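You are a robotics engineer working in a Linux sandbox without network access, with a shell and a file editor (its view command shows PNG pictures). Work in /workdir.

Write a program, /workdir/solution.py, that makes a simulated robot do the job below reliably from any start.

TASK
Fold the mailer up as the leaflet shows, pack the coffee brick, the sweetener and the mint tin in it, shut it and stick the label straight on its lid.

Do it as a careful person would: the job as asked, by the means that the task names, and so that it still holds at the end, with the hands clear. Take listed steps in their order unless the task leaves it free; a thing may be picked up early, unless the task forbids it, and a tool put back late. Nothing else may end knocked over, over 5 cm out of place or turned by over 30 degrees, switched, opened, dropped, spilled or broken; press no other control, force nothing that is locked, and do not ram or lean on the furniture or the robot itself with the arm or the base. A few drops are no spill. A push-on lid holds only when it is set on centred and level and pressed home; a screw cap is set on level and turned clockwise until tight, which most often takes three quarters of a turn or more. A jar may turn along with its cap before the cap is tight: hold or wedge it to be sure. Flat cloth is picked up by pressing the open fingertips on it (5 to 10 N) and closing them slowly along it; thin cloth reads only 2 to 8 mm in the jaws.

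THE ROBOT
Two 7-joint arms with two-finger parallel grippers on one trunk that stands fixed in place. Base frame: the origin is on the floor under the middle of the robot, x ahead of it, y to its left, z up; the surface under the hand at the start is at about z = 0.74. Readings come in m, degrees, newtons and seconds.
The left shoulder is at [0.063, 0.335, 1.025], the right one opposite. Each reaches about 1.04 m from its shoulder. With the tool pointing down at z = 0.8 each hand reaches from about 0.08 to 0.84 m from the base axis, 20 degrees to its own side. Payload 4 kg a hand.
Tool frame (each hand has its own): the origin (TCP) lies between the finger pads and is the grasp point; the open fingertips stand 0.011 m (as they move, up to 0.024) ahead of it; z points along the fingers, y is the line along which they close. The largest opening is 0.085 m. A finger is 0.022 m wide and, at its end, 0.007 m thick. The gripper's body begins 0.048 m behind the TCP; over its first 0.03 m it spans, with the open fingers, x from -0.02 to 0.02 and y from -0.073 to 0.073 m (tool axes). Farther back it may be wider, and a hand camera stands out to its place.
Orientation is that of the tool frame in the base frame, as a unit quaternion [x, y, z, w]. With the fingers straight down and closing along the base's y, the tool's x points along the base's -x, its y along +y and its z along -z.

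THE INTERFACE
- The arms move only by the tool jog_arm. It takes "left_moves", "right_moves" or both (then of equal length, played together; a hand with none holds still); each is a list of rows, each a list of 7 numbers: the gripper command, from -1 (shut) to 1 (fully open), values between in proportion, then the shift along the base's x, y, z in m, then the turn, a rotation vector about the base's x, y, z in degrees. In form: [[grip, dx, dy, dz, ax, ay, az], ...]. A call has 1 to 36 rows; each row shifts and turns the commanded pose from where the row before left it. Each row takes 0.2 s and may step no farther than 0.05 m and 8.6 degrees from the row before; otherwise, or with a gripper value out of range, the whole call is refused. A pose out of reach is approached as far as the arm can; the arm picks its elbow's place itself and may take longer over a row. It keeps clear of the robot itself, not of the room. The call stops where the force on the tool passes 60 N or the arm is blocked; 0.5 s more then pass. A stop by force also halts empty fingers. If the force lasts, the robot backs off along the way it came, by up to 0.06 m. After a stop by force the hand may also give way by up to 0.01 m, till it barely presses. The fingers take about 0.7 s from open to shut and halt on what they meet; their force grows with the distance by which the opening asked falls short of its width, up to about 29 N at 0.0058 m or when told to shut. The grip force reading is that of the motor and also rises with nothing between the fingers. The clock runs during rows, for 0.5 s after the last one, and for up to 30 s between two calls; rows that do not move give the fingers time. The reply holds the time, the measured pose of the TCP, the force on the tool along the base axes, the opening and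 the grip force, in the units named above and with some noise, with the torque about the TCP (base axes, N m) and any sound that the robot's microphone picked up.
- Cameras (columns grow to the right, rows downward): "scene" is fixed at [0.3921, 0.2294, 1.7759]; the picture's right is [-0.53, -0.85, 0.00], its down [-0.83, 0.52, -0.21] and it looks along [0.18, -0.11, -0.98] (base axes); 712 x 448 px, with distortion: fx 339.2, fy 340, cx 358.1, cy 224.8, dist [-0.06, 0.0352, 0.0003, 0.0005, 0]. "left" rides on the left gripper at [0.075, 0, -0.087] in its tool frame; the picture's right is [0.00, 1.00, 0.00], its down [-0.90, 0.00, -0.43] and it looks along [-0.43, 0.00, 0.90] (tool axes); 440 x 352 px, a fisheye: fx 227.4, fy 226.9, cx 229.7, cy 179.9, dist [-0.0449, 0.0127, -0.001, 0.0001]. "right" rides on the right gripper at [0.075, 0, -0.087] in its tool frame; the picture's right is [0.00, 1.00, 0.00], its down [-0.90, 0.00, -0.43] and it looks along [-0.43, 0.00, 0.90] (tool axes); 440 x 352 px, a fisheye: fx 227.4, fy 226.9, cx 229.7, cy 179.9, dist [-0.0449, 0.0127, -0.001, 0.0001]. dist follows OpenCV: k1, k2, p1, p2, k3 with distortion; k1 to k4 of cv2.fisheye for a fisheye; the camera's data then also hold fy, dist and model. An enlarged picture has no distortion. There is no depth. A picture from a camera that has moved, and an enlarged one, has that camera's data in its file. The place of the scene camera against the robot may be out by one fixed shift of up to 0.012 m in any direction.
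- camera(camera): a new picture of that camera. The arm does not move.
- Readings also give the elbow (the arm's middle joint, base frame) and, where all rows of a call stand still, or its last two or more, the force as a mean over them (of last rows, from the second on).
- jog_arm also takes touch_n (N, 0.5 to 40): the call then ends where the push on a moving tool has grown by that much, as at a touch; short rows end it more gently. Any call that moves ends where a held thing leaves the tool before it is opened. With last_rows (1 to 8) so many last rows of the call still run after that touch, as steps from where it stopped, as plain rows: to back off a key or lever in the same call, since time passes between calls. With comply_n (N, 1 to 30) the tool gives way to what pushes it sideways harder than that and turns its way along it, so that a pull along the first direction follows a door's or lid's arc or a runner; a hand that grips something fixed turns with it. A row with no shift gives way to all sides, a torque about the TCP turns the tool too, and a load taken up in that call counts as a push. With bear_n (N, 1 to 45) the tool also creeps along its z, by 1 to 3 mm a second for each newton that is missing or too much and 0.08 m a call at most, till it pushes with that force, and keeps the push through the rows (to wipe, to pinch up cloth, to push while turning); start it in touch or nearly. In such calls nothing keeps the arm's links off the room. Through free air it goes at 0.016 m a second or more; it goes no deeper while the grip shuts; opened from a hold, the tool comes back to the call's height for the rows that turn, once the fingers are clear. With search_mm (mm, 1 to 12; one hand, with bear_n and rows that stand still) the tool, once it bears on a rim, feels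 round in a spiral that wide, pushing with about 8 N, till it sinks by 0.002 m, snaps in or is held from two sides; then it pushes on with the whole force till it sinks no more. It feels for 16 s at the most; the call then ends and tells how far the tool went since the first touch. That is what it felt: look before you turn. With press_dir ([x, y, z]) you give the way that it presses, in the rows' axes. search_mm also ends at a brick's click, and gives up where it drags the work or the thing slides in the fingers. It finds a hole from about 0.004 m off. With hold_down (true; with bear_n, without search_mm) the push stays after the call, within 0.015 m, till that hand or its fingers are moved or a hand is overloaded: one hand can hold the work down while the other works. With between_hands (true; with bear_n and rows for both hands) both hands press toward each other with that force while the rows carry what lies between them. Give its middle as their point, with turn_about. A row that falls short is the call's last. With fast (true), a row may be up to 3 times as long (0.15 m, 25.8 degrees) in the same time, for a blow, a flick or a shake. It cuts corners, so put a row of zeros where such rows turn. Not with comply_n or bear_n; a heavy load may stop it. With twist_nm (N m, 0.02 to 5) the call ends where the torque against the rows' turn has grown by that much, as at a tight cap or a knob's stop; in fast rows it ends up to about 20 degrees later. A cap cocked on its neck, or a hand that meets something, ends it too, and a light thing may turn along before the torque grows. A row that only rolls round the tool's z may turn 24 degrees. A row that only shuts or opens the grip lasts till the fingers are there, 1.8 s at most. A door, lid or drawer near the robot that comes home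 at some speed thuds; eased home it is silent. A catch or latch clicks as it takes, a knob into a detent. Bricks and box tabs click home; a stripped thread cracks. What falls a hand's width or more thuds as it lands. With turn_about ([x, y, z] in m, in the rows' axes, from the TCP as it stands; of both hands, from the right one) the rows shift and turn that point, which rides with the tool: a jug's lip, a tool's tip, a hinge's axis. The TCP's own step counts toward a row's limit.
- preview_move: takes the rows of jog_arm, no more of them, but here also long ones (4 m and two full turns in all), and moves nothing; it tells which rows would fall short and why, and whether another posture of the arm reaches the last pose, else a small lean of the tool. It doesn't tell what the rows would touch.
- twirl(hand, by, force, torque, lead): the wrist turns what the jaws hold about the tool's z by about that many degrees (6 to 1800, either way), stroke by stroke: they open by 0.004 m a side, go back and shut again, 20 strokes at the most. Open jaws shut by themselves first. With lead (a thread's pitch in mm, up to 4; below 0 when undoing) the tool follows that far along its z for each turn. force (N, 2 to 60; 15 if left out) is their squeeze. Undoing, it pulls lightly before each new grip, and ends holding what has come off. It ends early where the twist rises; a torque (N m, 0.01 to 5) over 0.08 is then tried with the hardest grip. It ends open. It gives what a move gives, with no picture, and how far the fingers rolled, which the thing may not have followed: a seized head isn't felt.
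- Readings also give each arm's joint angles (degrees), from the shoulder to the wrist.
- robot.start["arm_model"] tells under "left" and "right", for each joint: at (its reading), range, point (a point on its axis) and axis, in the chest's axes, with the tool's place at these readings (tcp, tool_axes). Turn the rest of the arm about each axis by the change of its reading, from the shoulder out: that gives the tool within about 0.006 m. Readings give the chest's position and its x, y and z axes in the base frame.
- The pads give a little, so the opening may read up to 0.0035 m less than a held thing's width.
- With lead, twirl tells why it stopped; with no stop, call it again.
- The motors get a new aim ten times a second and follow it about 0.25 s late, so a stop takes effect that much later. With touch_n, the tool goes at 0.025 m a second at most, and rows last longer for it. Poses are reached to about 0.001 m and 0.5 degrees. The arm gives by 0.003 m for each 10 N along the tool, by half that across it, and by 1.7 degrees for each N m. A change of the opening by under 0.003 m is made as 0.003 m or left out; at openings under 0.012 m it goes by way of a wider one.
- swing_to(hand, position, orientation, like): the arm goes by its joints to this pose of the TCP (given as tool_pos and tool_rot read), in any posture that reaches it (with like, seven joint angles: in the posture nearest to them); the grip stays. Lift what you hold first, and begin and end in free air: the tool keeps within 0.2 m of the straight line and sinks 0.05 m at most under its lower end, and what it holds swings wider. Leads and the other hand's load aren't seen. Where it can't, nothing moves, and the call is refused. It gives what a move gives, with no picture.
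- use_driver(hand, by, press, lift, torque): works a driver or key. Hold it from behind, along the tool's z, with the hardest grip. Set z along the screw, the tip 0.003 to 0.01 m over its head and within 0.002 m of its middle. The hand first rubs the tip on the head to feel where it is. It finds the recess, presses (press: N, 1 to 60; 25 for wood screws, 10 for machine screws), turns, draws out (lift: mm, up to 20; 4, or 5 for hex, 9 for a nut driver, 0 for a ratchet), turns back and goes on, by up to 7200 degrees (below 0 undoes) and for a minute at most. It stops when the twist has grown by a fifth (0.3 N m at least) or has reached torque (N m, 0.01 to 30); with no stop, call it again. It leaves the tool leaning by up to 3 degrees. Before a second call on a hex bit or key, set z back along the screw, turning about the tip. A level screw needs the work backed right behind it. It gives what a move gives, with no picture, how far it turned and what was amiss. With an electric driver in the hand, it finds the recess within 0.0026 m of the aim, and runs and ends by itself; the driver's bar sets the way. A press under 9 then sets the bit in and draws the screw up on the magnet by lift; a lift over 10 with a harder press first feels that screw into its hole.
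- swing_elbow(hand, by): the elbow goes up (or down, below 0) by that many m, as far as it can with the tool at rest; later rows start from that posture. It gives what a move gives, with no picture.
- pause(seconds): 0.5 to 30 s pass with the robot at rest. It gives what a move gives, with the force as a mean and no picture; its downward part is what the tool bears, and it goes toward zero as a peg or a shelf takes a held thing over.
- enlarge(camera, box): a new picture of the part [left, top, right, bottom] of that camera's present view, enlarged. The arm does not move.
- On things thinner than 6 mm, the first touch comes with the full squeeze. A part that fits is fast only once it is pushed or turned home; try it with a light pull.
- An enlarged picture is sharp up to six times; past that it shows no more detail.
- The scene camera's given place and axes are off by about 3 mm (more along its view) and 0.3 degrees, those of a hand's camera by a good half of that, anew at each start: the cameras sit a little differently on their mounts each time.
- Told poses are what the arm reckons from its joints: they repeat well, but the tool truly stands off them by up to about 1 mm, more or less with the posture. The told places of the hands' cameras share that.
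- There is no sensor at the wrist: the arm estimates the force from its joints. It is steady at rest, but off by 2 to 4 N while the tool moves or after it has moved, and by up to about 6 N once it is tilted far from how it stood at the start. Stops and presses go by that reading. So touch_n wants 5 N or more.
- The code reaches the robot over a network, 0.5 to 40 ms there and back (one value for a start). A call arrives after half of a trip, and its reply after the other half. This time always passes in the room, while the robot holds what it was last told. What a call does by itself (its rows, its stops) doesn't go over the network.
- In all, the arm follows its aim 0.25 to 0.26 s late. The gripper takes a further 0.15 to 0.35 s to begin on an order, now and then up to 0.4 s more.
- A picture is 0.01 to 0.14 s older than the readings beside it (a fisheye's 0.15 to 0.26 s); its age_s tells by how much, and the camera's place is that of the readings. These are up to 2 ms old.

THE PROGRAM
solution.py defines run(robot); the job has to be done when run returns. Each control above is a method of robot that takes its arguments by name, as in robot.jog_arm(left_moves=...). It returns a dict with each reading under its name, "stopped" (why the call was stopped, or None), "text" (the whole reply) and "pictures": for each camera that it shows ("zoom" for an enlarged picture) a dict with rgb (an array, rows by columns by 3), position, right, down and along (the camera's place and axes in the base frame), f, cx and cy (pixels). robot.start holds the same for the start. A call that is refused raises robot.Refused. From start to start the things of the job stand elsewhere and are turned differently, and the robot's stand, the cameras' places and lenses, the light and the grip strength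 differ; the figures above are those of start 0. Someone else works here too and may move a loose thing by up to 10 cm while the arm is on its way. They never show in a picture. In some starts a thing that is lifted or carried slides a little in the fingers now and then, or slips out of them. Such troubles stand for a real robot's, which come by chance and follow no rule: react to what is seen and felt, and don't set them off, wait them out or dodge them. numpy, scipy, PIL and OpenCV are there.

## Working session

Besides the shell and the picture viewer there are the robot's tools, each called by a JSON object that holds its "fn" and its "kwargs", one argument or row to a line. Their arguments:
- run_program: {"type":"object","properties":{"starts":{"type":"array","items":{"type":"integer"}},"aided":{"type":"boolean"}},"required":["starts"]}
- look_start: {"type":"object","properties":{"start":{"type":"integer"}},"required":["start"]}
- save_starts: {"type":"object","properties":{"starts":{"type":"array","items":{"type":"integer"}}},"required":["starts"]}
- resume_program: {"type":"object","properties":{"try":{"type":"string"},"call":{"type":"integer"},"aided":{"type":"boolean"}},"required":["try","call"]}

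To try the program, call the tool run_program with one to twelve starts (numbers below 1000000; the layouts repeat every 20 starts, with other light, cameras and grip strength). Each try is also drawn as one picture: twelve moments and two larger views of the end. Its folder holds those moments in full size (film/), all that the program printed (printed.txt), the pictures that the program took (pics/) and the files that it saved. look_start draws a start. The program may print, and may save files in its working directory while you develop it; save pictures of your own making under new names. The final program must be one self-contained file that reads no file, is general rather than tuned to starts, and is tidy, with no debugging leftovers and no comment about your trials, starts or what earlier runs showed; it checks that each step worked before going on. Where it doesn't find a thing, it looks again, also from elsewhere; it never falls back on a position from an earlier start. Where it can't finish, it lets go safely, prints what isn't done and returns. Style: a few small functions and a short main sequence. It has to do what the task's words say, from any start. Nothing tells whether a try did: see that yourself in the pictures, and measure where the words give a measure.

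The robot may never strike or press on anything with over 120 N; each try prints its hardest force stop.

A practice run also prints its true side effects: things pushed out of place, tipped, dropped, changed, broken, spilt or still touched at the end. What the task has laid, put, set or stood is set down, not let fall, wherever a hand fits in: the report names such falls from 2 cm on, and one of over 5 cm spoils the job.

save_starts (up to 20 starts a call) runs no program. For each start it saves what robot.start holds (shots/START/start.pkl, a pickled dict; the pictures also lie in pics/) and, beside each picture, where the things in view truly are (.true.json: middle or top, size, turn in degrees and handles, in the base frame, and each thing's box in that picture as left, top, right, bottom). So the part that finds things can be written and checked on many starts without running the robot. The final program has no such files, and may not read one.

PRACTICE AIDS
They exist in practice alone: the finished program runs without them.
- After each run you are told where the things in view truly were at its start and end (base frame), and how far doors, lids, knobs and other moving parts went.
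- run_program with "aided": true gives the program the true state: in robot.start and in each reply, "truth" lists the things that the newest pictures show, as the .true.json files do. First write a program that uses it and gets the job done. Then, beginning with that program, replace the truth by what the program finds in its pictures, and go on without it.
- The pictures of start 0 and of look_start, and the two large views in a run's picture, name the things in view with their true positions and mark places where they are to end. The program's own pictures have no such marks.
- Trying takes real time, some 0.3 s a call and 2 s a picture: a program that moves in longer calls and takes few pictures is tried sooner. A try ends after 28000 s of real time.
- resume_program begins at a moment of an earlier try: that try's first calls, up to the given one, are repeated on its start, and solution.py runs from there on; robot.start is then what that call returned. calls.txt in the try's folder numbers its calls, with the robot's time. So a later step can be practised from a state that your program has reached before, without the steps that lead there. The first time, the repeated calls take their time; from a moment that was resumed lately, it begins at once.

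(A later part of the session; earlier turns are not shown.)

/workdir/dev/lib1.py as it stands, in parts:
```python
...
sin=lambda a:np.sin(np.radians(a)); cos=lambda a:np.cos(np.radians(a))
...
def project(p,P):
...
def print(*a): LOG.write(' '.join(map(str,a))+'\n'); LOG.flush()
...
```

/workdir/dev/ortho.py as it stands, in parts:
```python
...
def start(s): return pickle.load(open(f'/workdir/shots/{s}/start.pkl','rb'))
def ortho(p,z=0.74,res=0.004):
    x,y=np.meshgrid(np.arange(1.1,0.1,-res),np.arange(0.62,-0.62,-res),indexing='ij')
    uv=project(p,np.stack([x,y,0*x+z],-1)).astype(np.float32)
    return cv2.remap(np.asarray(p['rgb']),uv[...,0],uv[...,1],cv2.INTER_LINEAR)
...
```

View /tmp/a.png

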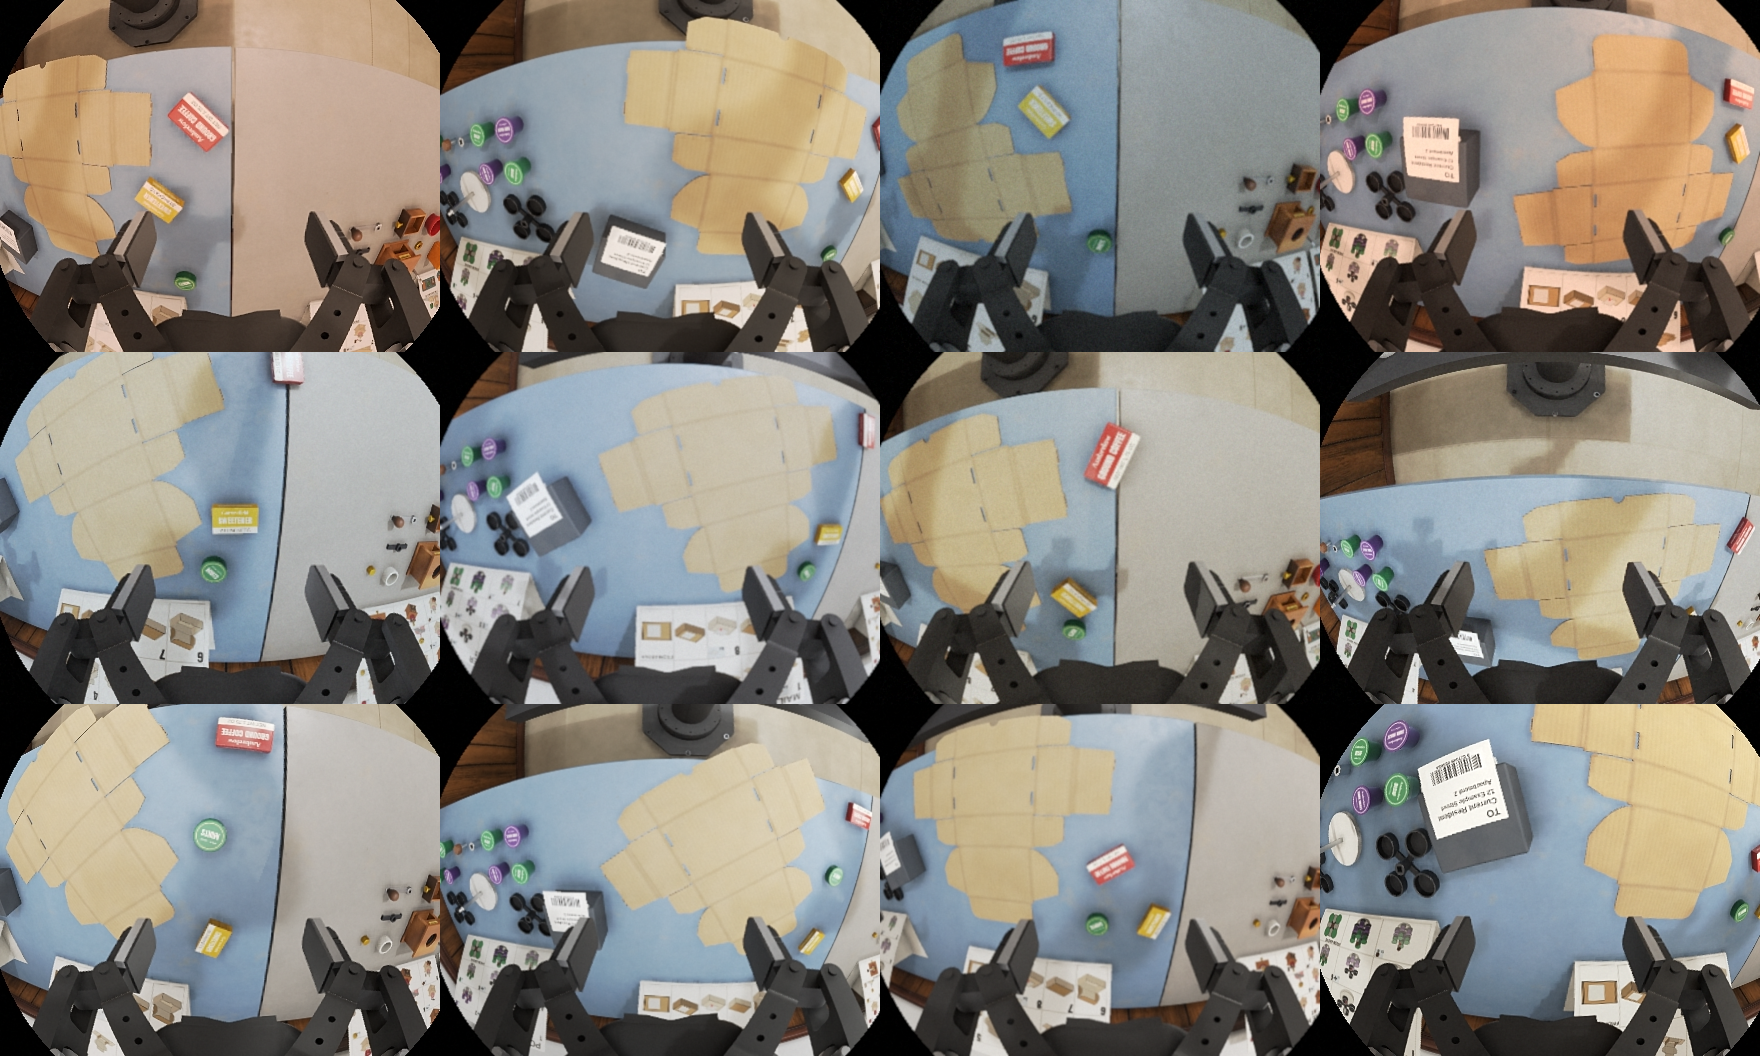

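```bash
cd /workdir; cat > dev/leaf.py <<'E'
import sys; sys.path.insert(0,'dev')
from ortho import *
import json
# side view of the leaflet from run 079 start 11 + scene
p=json.load(open(sorted(glob.glob('runs/079_start11/pics/*right.json'))[0])); p['rgb']=np.array(Image.open(sorted(glob.glob('runs/079_start11/pics/*right.png'))[0]).convert('RGB'))
q=start(11)['pictures']['scene']
def plane(p,foot,lean):
    t,y=np.meshgrid(np.arange(0.4,-0.05,-0.002),np.arange(0.35,-0.35,-0.002),indexing='ij')
    P=np.stack([foot+t*sin(lean),y,0.74+t*cos(lean)],-1); uv=project(p,P).astype(np.float32)
    return cv2.remap(np.asarray(p['rgb']),uv[...,0],uv[...,1],cv2.INTER_LINEAR)
best=[]
for foot in np.arange(0.74,0.86,0.005):
    for lean in range(10,60,2):
        a,b=[cv2.GaussianBlur(plane(v,foot,lean)[60:195,170:300].astype(np.float32).mean(2),(0,0),1.5) for v in (p,q)]
        best.append((np.corrcoef(a.ravel(),b.ravel())[0,1],foot,lean))
best.sort(reverse=True); print(best[:4])
Image.fromarray(np.hstack([plane(v,*best[0][1:]) for v in (p,q)])).save('/tmp/a.png')
for s in range(20):
    o=ortho(start(s)['pictures']['scene'],res=0.002).astype(float); L=np.log((o[...,0]+8)/(o[...,2]+8)); t=np.percentile(L[180:360,180:500],12); blue=(L<t+0.13)&(o.sum(2)>150)
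    xs=1.1-0.002*np.arange(len(o)); fr=blue[:,180:520].mean(1); near=xs[np.where(fr>0.12)[0].max()]
    fc=blue[:,250:360].mean(1); far=xs[np.where((fc>0.6)&(xs<1.0))[0].min()]
    print(s,'edge %.3f far %.3f d %.3f'%(near,far,far-near),end=' | ')
E
python3 dev/leaf.py; grep -h -i "short" runs/*/log.txt | cut -c1-260 | sort | uniq | head -8
```

```text
[(np.float64(0.37075656603732215), np.float64(0.8550000000000001), 44), (np.float64(0.37045208752840647), np.float64(0.8550000000000001), 46), (np.float64(0.3665623406368384), np.float64(0.8550000000000001), 48), (np.float64(0.36556232178006703), np.float64(0.8550000000000001), 42)]
0 edge 0.374 far 0.908 d 0.534 | 1 edge 0.334 far 0.882 d 0.548 | 2 edge 0.324 far 0.860 d 0.536 | 3 edge 0.228 far 0.784 d 0.556 | 4 edge 0.326 far 0.872 d 0.546 | 5 edge 0.224 far 0.788 d 0.564 | 6 edge 0.378 far 0.928 d 0.550 | 7 edge 0.276 far 0.820 d 0.544 | 8 edge 0.226 far 0.228 d 0.002 | 9 edge 0.274 far 0.784 d 0.510 | 10 edge 0.228 far 0.786 d 0.558 | 11 edge 0.274 far 0.804 d 0.530 | 12 edge 0.364 far 0.930 d 0.566 | 13 edge 0.230 far 0.752 d 0.522 | 14 edge 0.378 far 0.900 d 0.522 | 15 edge 0.272 far 0.800 d 0.528 | 16 edge 0.334 far 0.906 d 0.572 | 17 edge 0.370 far 0.920 d 0.550 | 18 edge 0.328 far 0.902 d 0.574 | 19 edge 0.224 far 0.786 d 0.562 |    TEXT left hand out of reach, approached as far as the arm can: row 1 (row 1: joint 4 at its end (1 is at the shoulder); short by 0.005 m and 6.0 degrees)
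   TEXT left hand out of reach, approached as far as the arm can: row 1 (row 1: joint 7 at its end (1 is at the shoulder); short by 0.004 m and 0.0 degrees)
   TEXT left hand out of reach, approached as far as the arm can: row 1 (row 1: joint 7 at its end (1 is at the shoulder); short by 0.022 m and 0.0 degrees)
   TEXT left hand out of reach, approached as far as the arm can: row 2 (row 2: joint 4 at its end (1 is at the shoulder); short by 0.003 m and 1.0 degrees)
   TEXT left hand out of reach, approached as far as the arm can: row 22 (row 22: joint 7 at its end (1 is at the shoulder); short by 0.003 m and 4.0 degrees)
   TEXT left hand out of reach, approached as far as the arm can: row 3 (row 3: joint 7 at its end (1 is at the shoulder); short by 0.005 m and 0.0 degrees)
   TEXT left hand out of reach, approached as far as the arm can: row 6 (row 6: joint 7 at its end (1 is at the shoulder); short by 0.002 m and 8.0 degrees)
   TEXT left hand out of reach, approached as far as the arm can: row 7 (row 7: joint 7 at its end (1 is at the shoulder); short by 0.028 m and 5.0 degrees)
```

View /tmp/a.png

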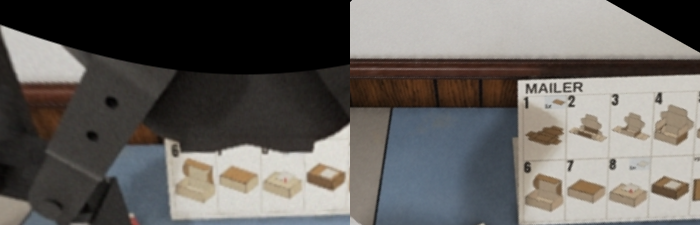

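```bash
cd /workdir; ls; ls dev; cat dev/lib1.py; cat dev/s1.py
```

```text
dev
last.sh
mont.py
pics
runs
shots
solution.py
start0
viz.py
col.py
e1.py
e2.py
e3.py
e4.py
e5.py
e6.py
e7.py
e7h.py
e8.py
e8b.py
kin.py
leaf.py
lib0.py
lib1.py
ortho.py
s1.py
s2.py
s3.py
import numpy as np, cv2, pickle
from scipy.spatial.transform import Rotation as Rot
from PIL import Image
np.set_printoptions(precision=1, suppress=True, linewidth=160)
X, Y, Z = np.eye(3)
sin=lambda a:np.sin(np.radians(a)); cos=lambda a:np.cos(np.radians(a))
def unit(v): v=np.asarray(v,float); return v/np.linalg.norm(v)
def rot(axis,deg): return Rot.from_rotvec(np.radians(deg)*unit(axis)).as_matrix()
def tool(along, cam):
    z=unit(along); x=unit(np.asarray(cam,float)-z*np.dot(cam,z)); return np.column_stack([x,np.cross(z,x),z])
def project(p,P):
    P=np.asarray(P,float); d=P-np.asarray(p['position'])
    x,y,z=d@np.asarray(p['right']),d@np.asarray(p['down']),d@np.asarray(p['along'])
    k=p.get('dist'); fy=p.get('fy',p['f'])
    if p.get('model')=='fisheye':
        r=np.hypot(x,y)+1e-12; t=np.arctan2(r,z); td=t*(1+k[0]*t**2+k[1]*t**4+k[2]*t**6+k[3]*t**8)
        u,v=x/r*td,y/r*td
    else:
        u,v=x/z,y/z
        if k is not None:
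            r2=u*u+v*v; s=1+k[0]*r2+k[1]*r2**2+k[4]*r2**3
            u,v=u*s+2*k[2]*u*v+k[3]*(r2+2*u*u),v*s+k[2]*(r2+2*v*v)+2*k[3]*u*v
    return np.stack([p['f']*u+p['cx'],fy*v+p['cy']],-1)
TIP=0.0235
LOG=open('log.txt','w')
def print(*a): LOG.write(' '.join(map(str,a))+'\n'); LOG.flush()
def G(mm): return float(np.clip(mm/42.5-1,-1,1))
class Halt(Exception): pass
class Bot:
    """poses in the mailer frame, mm; waypoints (x,y,z[,R][,grip mm])"""
    def __init__(s,robot):
        s.r=robot; s.last=robot.start; s.cmd={}; s.grip={}; s.pics=dict(robot.start.get('pictures',{})); s.T={}; s.now={}
        for h in ('left','right'):
            s.cmd[h]=s.pose(h); s.grip[h]=G(s.last[h+'_opening']*1000)
            if s.grip[h]<-0.9: s.grip[h]=-1
        s.note(robot.start)
        if 'mailer' not in s.T: s.note(robot.camera(camera='scene'))
        s.frame()
    def note(s,r):
        s.n=getattr(s,'n',-1)+1
        if 'left_tool_pos' in r: s.last=r
        s.pics.update(r.get('pictures') or {})
        t=r.get('truth')
        if t:
            s.now={}
            for x in (t if isinstance(t,list) else t['things']): s.T[x['name']]=x; s.now[x['name']]=x
        return r
    def pose(s,h):
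        R=Rot.from_quat(s.last[h+'_tool_rot']).as_matrix()
        return np.array(s.last[h+'_tool_pos'])+R[:,2]*TIP,R
    def sync(s,h): s.cmd[h]=s.pose(h)
    def parse(s,h,w):
        p,R=s.cmd[h]; w=list(w); g=None
        if w and np.ndim(w[0])==0 and len(w)>=3: p=s.P(*w[:3]); w=w[3:]
        for e in w:
            if np.ndim(e)==2: R=s.R@e
            elif np.ndim(e)==1: p=s.P(*e)
            else: g=G(e)
        return p,R,g
    def move(s,left=None,right=None,speed=0.15,turn=40,wait=0,**kw):
        W={h:(w if isinstance(w,list) else [w]) for h,w in (('left',left),('right',right)) if w is not None}
        rows={h:[] for h in W}
        for k in range(max(len(w) for w in W.values())):
            goal={};n=1
            for h,w in W.items():
                p0,R0=s.cmd[h]; p1,R1,g=s.parse(h,w[min(k,len(w)-1)])
                if g is not None: s.grip[h]=g
                rv=Rot.from_matrix(R1@R0.T).as_rotvec(); goal[h]=(p0,R0,p1,R1,rv)
                n=max(n,int(np.ceil(np.linalg.norm(p1-p0)/(min(speed,0.22)*0.2)-1e-6)),int(np.ceil(np.degrees(np.linalg.norm(rv))/(min(turn,42)*0.2)-1e-6)))
            for h,(p0,R0,p1,R1,rv) in goal.items():
                prev=p0-R0[:,2]*TIP
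                for i in range(1,n+1):
                    R=Rot.from_rotvec(rv*i/n).as_matrix()@R0; t=p0+(p1-p0)*i/n-R[:,2]*TIP
                    rows[h].append([float(s.grip[h]),*map(float,t-prev),*map(float,np.degrees(rv)/n)]); prev=t
                s.cmd[h]=(p1,R1)
        for h in rows: rows[h]+=[[float(s.grip[h]),0,0,0,0,0,0]]*wait
        N=len(next(iter(rows.values())))
        for i in range(0,N,36):
            r=s.note(s.r.jog_arm(**{h+'_moves':v[i:i+36] for h,v in rows.items()},**kw)); short=False
            for l in r['text'].split('\n'):
                if any(w in l for w in ('short','sound','click','heard','note','reach')): print('   TEXT',l[:200]); short|='short' in l
            if r['stopped'] or short:
                print('   STOP',(r['stopped'] or '')[:90])
                for h in rows: s.sync(h)
                if 'held thing' not in (r['stopped'] or '') and 'touch_n' not in kw: s.rep('HALT'); s.shot('halt'); raise Halt
                if 'held thing' in (r['stopped'] or ''): return s.move(**{h:w[-1] for h,w in W.items()},speed=speed,turn=turn,wait=wait,**kw)
                break
        if 'bear_n' in kw or 'comply_n' in kw:
            for h in rows: s.sync(h)
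        return r
    def go(s,h,w,**kw): return s.move(**{h:w},**kw)
    def frame(s):
        m=s.T.get('mailer',dict(centre=[0.496,-0.001],yaw=-90)); s.O=np.array([*m['centre'][:2],0.74]); s.R=rot(Z,m['yaw']+90)@rot(Z,-90)
    def on(s,name):
        m=s.T[name]; s.O=np.array([*m['centre'][:2],0.74]); s.R=rot(Z,m['yaw'])
    def zoom(s,name,cam,c,half):
        p=s.note(s.r.camera(camera=cam))['pictures'][cam]; u,v=project(p,s.P(*c)); w=half*p['f']/np.linalg.norm(s.P(*c)-p['position'])
        box=[int(max(0,u-w*1.3)),int(max(0,v-w)),int(min(440,u+w*1.3)),int(min(352,v+w))]
        r=s.note(s.r.enlarge(camera=cam,box=box)); Image.fromarray(r['pictures']['zoom']['rgb']).save(name+'.png'); return r['pictures']['zoom']
    def P(s,x,y,z): return s.O+s.R@np.array([x,y,z])/1000
    def loc(s,p): return np.round(s.R.T@(np.asarray(p)-s.O)*1000,1)
    def rep(s,tag,hs=('left','right')):
        o=tag+' #%d t=%.0f'%(s.n,s.last['clock'])
        for h in hs:
            f=lambda v:','.join('%.0f'%e for e in v); o+=' | %s %s e %s F %s o%.1f'%(h[0],f(s.loc(s.pose(h)[0])),f(s.R.T@(s.pose(h)[0]-s.cmd[h][0])*1000),f(s.R.T@s.last[h+'_contact_force']),s.last[h+'_opening']*1000)
        print(o,'||',s.ang())
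    def ang(s):
        ab=lambda n:''.join(w[0] for w in n.split()[1:]) if n not in('mailer lid',) else 'lid'
        m=s.now.get('mailer')
        if getattr(s,'only',None): return (' '.join(map(str,(s.loc(m['centre'])[:2],m['yaw'],m['tilt']))) if m else '')+' '+' '.join('%s=%.0f'%(ab(n),t['now']) for n,t in sorted(s.now.items()) if 'now' in t and ab(n) in s.only)
        return (' '.join(map(str,(s.loc(m['centre'])[:2],m['yaw'],m['tilt']))) if m else '')+' '+(' '.join('%s=%.0f'%(ab(n),t['now']) for n,t in sorted(s.now.items()) if 'now' in t and n.startswith('mailer') and abs(t['now'])>1.5))
    def shot(s,name,c=(0,50,0),half=0.25,cam='scene'):
        if cam!='scene':
            r=s.note(s.r.camera(camera=cam)); Image.fromarray(r['pictures'][cam]['rgb']).save(name+'.png'); return r['pictures'][cam]
        if 'scene' not in s.pics: s.note(s.r.camera(camera='scene'))
        p=s.pics['scene']; u,v=project(p,s.P(*c)); w=half*p['f']/np.linalg.norm(s.P(*c)-p['position'])
        box=[int(max(0,u-w*1.3)),int(max(0,v-w)),int(min(712,u+w*1.3)),int(min(448,v+w))]
        r=s.note(s.r.enlarge(camera='scene',box=box)); Image.fromarray(r['pictures']['zoom']['rgb']).save(name+'.png'); return r['pictures']['zoom']
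    def swing(s,h,tip,R,grip=None,j3=0,like=None):
        tip=s.P(*tip); R=s.R@R
        t=tip-R[:,2]*TIP; w=t-R[:,2]*0.31; sg=1 if h=='right' else -1
        j1=np.degrees(np.arctan2(sg*w[1]+0.335,w[0]-0.06))
        c=R[:,0]-R[2,0]/(R[2,2]-1)*(R[:,2]-Z); j7=(sg*np.degrees(np.arctan2(c[1],c[0]))-j1+180)%360-180
        r=s.note(s.r.swing_to(hand=h,position=list(map(float,t)),orientation=list(map(float,Rot.from_matrix(R).as_quat())),like=like or [float(j1),40,j3,85,0,55,float(j7)]))
        s.cmd[h]=(tip,R)
        if r['stopped']: print('   SWINGSTOP',r['stopped']); s.sync(h)
        if grip is not None and G(grip)!=s.grip[h]: s.go(h,(grip,))
        print('   swing',h,s.last[h+'_joint angles'])
    def hold(s,h,x,y,n=35):
        s.go(h,[(x,y,40),(x,y,11)])
        s.go(h,(),wait=8,bear_n=n,hold_down=True,press_dir=[0,0,-1])
    def lift(s,h,z=60):
        p=s.loc(s.pose(h)[0]); s.go(h,(p[0],p[1],z))
    def pause(s,t): s.note(s.r.pause(seconds=t))
def run(robot):
    try: main(Bot(robot))
    except Halt: pass
def hold(b,h,x,y,n=32,side=(0,0),z=9):
    b.go(h,[(x,y,z+60),(x,y,z+5)])
    f0=np.array(b.last[h+'_contact_force'])
    b.go(h,(x,y,z-14),speed=0.04,wait=2)
    for i in range(2):
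        f=b.R.T@(b.last[h+'_contact_force']-f0)
        d=(f-[*side,n])/[1.5,1.5,1.8]
        b.go(h,tuple(b.loc(b.cmd[h][0])+d),speed=0.04,wait=2)
def unhold(b,h,z=100):
    p=b.loc(b.pose(h)[0]); b.go(h,[(p[0],p[1],p[2]+2),(p[0],p[1],z)],speed=0.08)
def pry(b,h,edge,out,L,n,rise,gap=6,far=0):
    """push on a free edge with n newtons and raise it"""
    edge=np.array(edge,float); out=unit(out); d=list(b.R@[*-out,0])
    p=edge+out*(11.3+gap)
    b.go(h,[(*(p+out*far),50),(*(p+out*far),6),(*p,4)]); b.go(h,[(*p,-1.0),(*(p-out*(gap+4)),-1.0)],speed=0.03,wait=1)
    b.go(h,(),wait=5,bear_n=n,press_dir=d)
    p=b.loc(b.cmd[h][0])[:2]
    b.go(h,[(*(p-out*(L-np.sqrt(L*L-z*z))),z) for z in np.linspace(0,rise,5)[1:]],speed=0.02,bear_n=n,press_dir=d); b.rep('pried',[h])
def back_off(b,h,out,far=25):
    p=b.loc(b.pose(h)[0]); q=p[:2]+unit(out)*far; b.go(h,(*q,p[2]),wait=2); b.sync(h)
def slide(b,xy,yaw,dg=1):
    at=lambda s,o,z:np.array((s*(173.3+o),s*dg*(74.3+o),z))
    H=(('left',-1),('right',1))
    for h,s in H: b.swing(h,at(s,9,100),tool((0,0,-1),(s,0,0)),0)
    b.move(**{h:[tuple(at(s,9,10))] for h,s in H})
    b.move(**{h:[tuple(at(s,9,-0.7)),tuple(at(s,-2.5,-0.7))] for h,s in H},speed=0.03,wait=1); b.rep('caged')
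    a=yaw-np.degrees(np.arctan2(b.R[1,0],b.R[0,0])); d=b.loc([*xy,0.74])
    b.move(**{h:[(*(d*t+rot(Z,a*t)@at(s,-2.5,-0.7)),rot(Z,a*t)@tool((0,0,-1),(s,0,0))) for t in np.linspace(0,1,6)[1:]] for h,s in H},speed=0.08,wait=1); b.rep('slid')
    b.O=np.array([*xy,0.74]); b.R=rot(Z,yaw)
    b.move(**{h:[tuple(at(s,-2.5,0.5)),tuple(at(s,9,1)),tuple(at(s,9,100))] for h,s in H},speed=0.1); b.rep('free')
    b.frame(); print(b.T['mailer']['centre'],b.T['mailer']['yaw'])
def flap(b):
    h='right'
    b.go('left',(-20,180,130,tool((0.7,0,-1),(-1,0,0))))
    b.swing(h,(60,330,130),tool((-0.36,0,-1),(0,1,0)))
    hold(b,'left',-20,180,side=(0,-3))
    pry(b,h,(45,328.5),(0,1),63.5,14,33); back_off(b,h,(0,1)); b.frame()
    pry(b,h,(45,328.5),(0,1),63.5,12,43); p=b.loc(b.cmd[h][0]); b.go(h,[(45,p[1]-15,47),(45,270,47)],speed=0.06); b.rep('over'); back_off(b,h,(0,1),60); b.frame()
    def at(a,r=48,x=65): return (x,265+11.3+r*cos(a)+1.2*sin(a),2.7+r*sin(a)-1.2*cos(a))
    b.go(h,[(65,325,38),(65,295,42)]+[at(t) for t in (90,105,120,135)],speed=0.1,wait=1); b.rep('fold')
    b.go(h,[at(120),at(90),(65,305,50),(65,305,100)]); b.rep('rest',['right'])
    unhold(b,'left',120); b.frame()
def back_wall(b):
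    h='right'
    b.go('left',(-200,20,120,tool((0.6,0,-1),(-1,0,0))))
    hold(b,'left',-200,20)
    RP=lambda psi:tool((-0.0,-cos(psi),-sin(psi)),(1,0,0)); R0=198.5
    b.go(h,[(30,275,110,RP(100),85)]); b.go(h,[(30,275,25)])
    b.go(h,(0,),wait=3); b.go(h,(30,263,35),wait=2); b.rep('pinch')
    arc=lambda L:[(30,66.5+R0*cos(a)+35*cos(psi),1.2+R0*sin(a)+35*sin(psi),RP(psi)) for a,psi in L]
    b.go(h,arc(((10,100),(20,100),(35,100),(50,100),(70,100),(90,103),(110,112),(122,115))),speed=0.1); b.rep('arc',[h]); b.pause(3)
    b.go(h,arc(((105,105),(90,92))),speed=0.1)
    b.go(h,(85,),wait=2); p=b.loc(b.cmd[h][0]); b.go(h,(p[0],p[1]+30,p[2]+60)); b.sync(h); b.shot('a'); b.rep('let go')
def back_over(b):
    h='right'
    def at(a,r=130,x=20): return (x,66.5+r*cos(a)+11.3+1.2*sin(a),1.2+r*sin(a)-1.2*cos(a))
    b.go(h,[(20,250,290,tool((-0.2,0,-1),(0,1,0)),0),(20,250,130),(20,160,125)]+[at(t) for t in (75,90,105,120)]+[at(122,90),at(124,52)],speed=0.12); b.rep('lid124')
    for t in (140,152,160,165): b.go(h,at(t,52),speed=0.04); b.pause(2); b.rep('lid%d'%t,[h])
    b.shot('b'); b.pause(5); b.rep('held',[h])
    b.go(h,[at(t,52) for t in (140,120,100)]+[(20,140,60),(200,170,200)],speed=0.12); unhold(b,'left',150); b.sync('left'); b.shot('c'); b.frame(); b.rep('back'); b.shot('l',cam='left'); b.rep('back')
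def carry(b,h,xy,yaw=-90):
    s=1 if h=='right' else -1; R=tool((0,0,-1),(s,0,0))
    b.go(h,[(s*45,-70,150,R,60),(s*45,-70,35)]); b.go(h,(0,),wait=3); b.rep('wall',[h])
    a=yaw-np.degrees(np.arctan2(b.R[1,0],b.R[0,0])); d=b.loc([*xy,0.74])
    b.go(h,(*(d+rot(Z,a)@(s*45,-68,35)),rot(Z,a)@R),speed=0.08,wait=1); b.O=np.array([*xy,0.74]); b.R=rot(Z,yaw)
    b.go(h,(60,),wait=2); b.go(h,(s*45,-70,120)); b.shot('carried'); b.rep('carried',[h]); b.frame()
def front_wall(b):
    b.go('left',(-20,40,100,tool((0.7,-0.1,-1),(-1,0,0))))
    b.swing('right',(25,-152,80),tool((0,0,-1),(0,-1,0)))
    hold(b,'left',0,45,side=(0,3))
    pry(b,'right',(25,-135),(0,-1),68.5,14,35); back_off(b,'right',(0,-1)); b.frame()
    pry(b,'right',(25,-135),(0,-1),68.5,12,46); p=b.loc(b.cmd['right'][0]); b.go('right',[(25,p[1]+15,50),(25,-72,50)],speed=0.06); back_off(b,'right',(0,-1),70); b.frame()
    def at(a,r=52,x=70): return (x,-66.5-11.3-r*cos(a)-1.2*sin(a),1.2+r*sin(a)-1.2*cos(a))
    b.go('right',[(70,-140,38),(70,-100,45)]+[at(t) for t in (90,105,120,135,150)],speed=0.1,wait=1)
    b.go('right',at(156),speed=0.05); b.pause(10); b.rep('fold')
    b.go('right',[at(140),at(120),at(90),(70,-110,50),(70,-130,120)]); b.rep('rest',['right'])
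    unhold(b,'left',130); b.frame()
def drag(b,h,p,d):
    b.go(h,[(*p,90),(*p,14)]); b.go(h,(*p,-2),speed=0.05,wait=1)
    q=np.add(p,d); b.go(h,(*(q+unit(d)*5),-2),speed=0.06,wait=1); b.go(h,(*q,-2)); b.rep('drag',[h]); unhold(b,h); b.frame()
def ears(b,h,s,peak=150):
    for e,R in ((-1,tool((-0.45*s,-0.2,-1),(s,0,0))),(1,tool((-0.55*s,0.35,-1),(s,0,0)))):
        def at(a,r=50,z=14):
            o=11+4*sin(a)
            return (s*(100+r*cos(a)+o*sin(a)),e*(69-r*sin(a)+o*cos(a)),z)
        b.go(h,[(s*200,e*30,110,R),(s*190,e*140,110),(s*143,e*140,14),(s*143,e*115,14)])
        b.go(h,[at(a) for a in (0,30,60,90)],speed=0.08); b.rep("ear90",[h])
        b.go(h,[at(a) for a in (110,135,peak)],speed=0.08,wait=2); b.pause(1); b.rep('ear',[h])
        b.shot('ear%d%d'%(s,e),c=(0,0,30),half=0.17)
        b.go(h,[at(a) for a in (135,110,90,70)]+[(s*150,e*10,40),(s*190,e*10,110)],speed=0.1); b.rep('rest',[h])
def side_crease(b,h,s):
    b.go(h,(s*265,0,110,tool((0,0,-1),(s,0,0)),0))
    pry(b,h,(s*246,-8),(s,0),74,10,46)
    p=b.loc(b.cmd[h][0]); b.go(h,[(p[0]-s*15,-10,46),(s*195,-20,45),(s*175,-20,40),(s*150,-20,40),(s*135,-20,40)],speed=0.06); b.pause(1); b.rep('creased',[h]); b.shot('cr'); assert b.T['mailer %s inner wall'%h]['now']+b.T['mailer %s wall top'%h]['now']>60
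    b.go(h,[(s*200,-20,45),(s*235,-20,45)]); b.sync(h)
def side_up(b,h,s):
    pry(b,h,(s*180,-18),(s,0),74,10,48,far=35)
    p=b.loc(b.cmd[h][0]); b.go(h,[(p[0]-s*15,-18,50),(s*116,-18,50)],speed=0.06); b.pause(1); b.shot('up%d'%s,c=(s*60,0,30),half=0.17); b.rep('up',[h]); 
    b.go(h,[(s*190,-18,50)]); b.sync(h); b.go(h,(s*230,-18,120)); b.shot('rest%d'%s,c=(s*60,0,30),half=0.17); b.rep('rest',[h])
def side_roll(b,h,s):
    w=50
    def at(beta,r,off,lean,g=w):
        u=np.array([cos(beta),sin(beta)]); n=np.array([-sin(beta),cos(beta)]); c=np.array([103.2,1.2])+r*u+off*n+np.array([-cos(lean),sin(lean)])*g/2
        return (s*c[0],0,c[1],rot(Y,s*lean)@tool((0,0.4,-1),(0,1,0)),g)
    b.go(h,at(50,110,-12,50))
    b.go(h,[at(*a) for a in ((50,70,-12,50),(50,55,-9,50),(70,55,-2,50),(87,55,-2,45),(87,55,-2,30),(87,55,-2,15),(87,50,-2,5),(87,38,-2,0,46),(88,28,-2,0,36),(90,22,-2,0,24))],speed=0.06); b.rep('roll',[h])
    b.go(h,(s*97,0,20,16),speed=0.03,wait=2)
    b.go(h,(s*99.5,0,20,11),speed=0.03,wait=3); b.rep('c11',[h])
    b.go(h,(s*99.5,0,5),speed=0.02,wait=2); b.go(h,(0,),wait=3); b.rep('shut',[h])
    for i in range(2): b.go(h,(),wait=25,bear_n=44,press_dir=[0,0,-1]); b.rep('bear',[h])
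    b.go(h,(s*100,0,25,30),speed=0.03,wait=2); b.sync(h); b.rep('open',[h]); b.go(h,(s*100,-20,150));  b.go(h,(s*250,-50,200)); b.shot('done%d'%s,c=(s*60,0,30),half=0.17); b.rep('done',[h])
def square_walls(b,h,s):
    R=tool((-0.3*s,0,-1),(s,0,0))
    b.go(h,[(s*200,-60,120,R),(s*75,-115,110),(s*75,-115,50)]); b.go(h,(s*75,-72,50),speed=0.05,wait=1); b.rep('fw',[h]); b.go(h,[(s*75,-115,50),(s*75,-115,120),(s*220,0,240),(s*200,150,240),(s*65,150,230),(s*65,140,180)])
    b.go(h,(s*65,58,180),speed=0.06,wait=1); b.rep('bw',[h]); b.go(h,[(s*65,120,180),(s*65,140,240),(s*220,140,240),(s*240,0,200)]); b.shot('sq',c=(s*60,0,30),half=0.17); b.rep('squared',[h])
```

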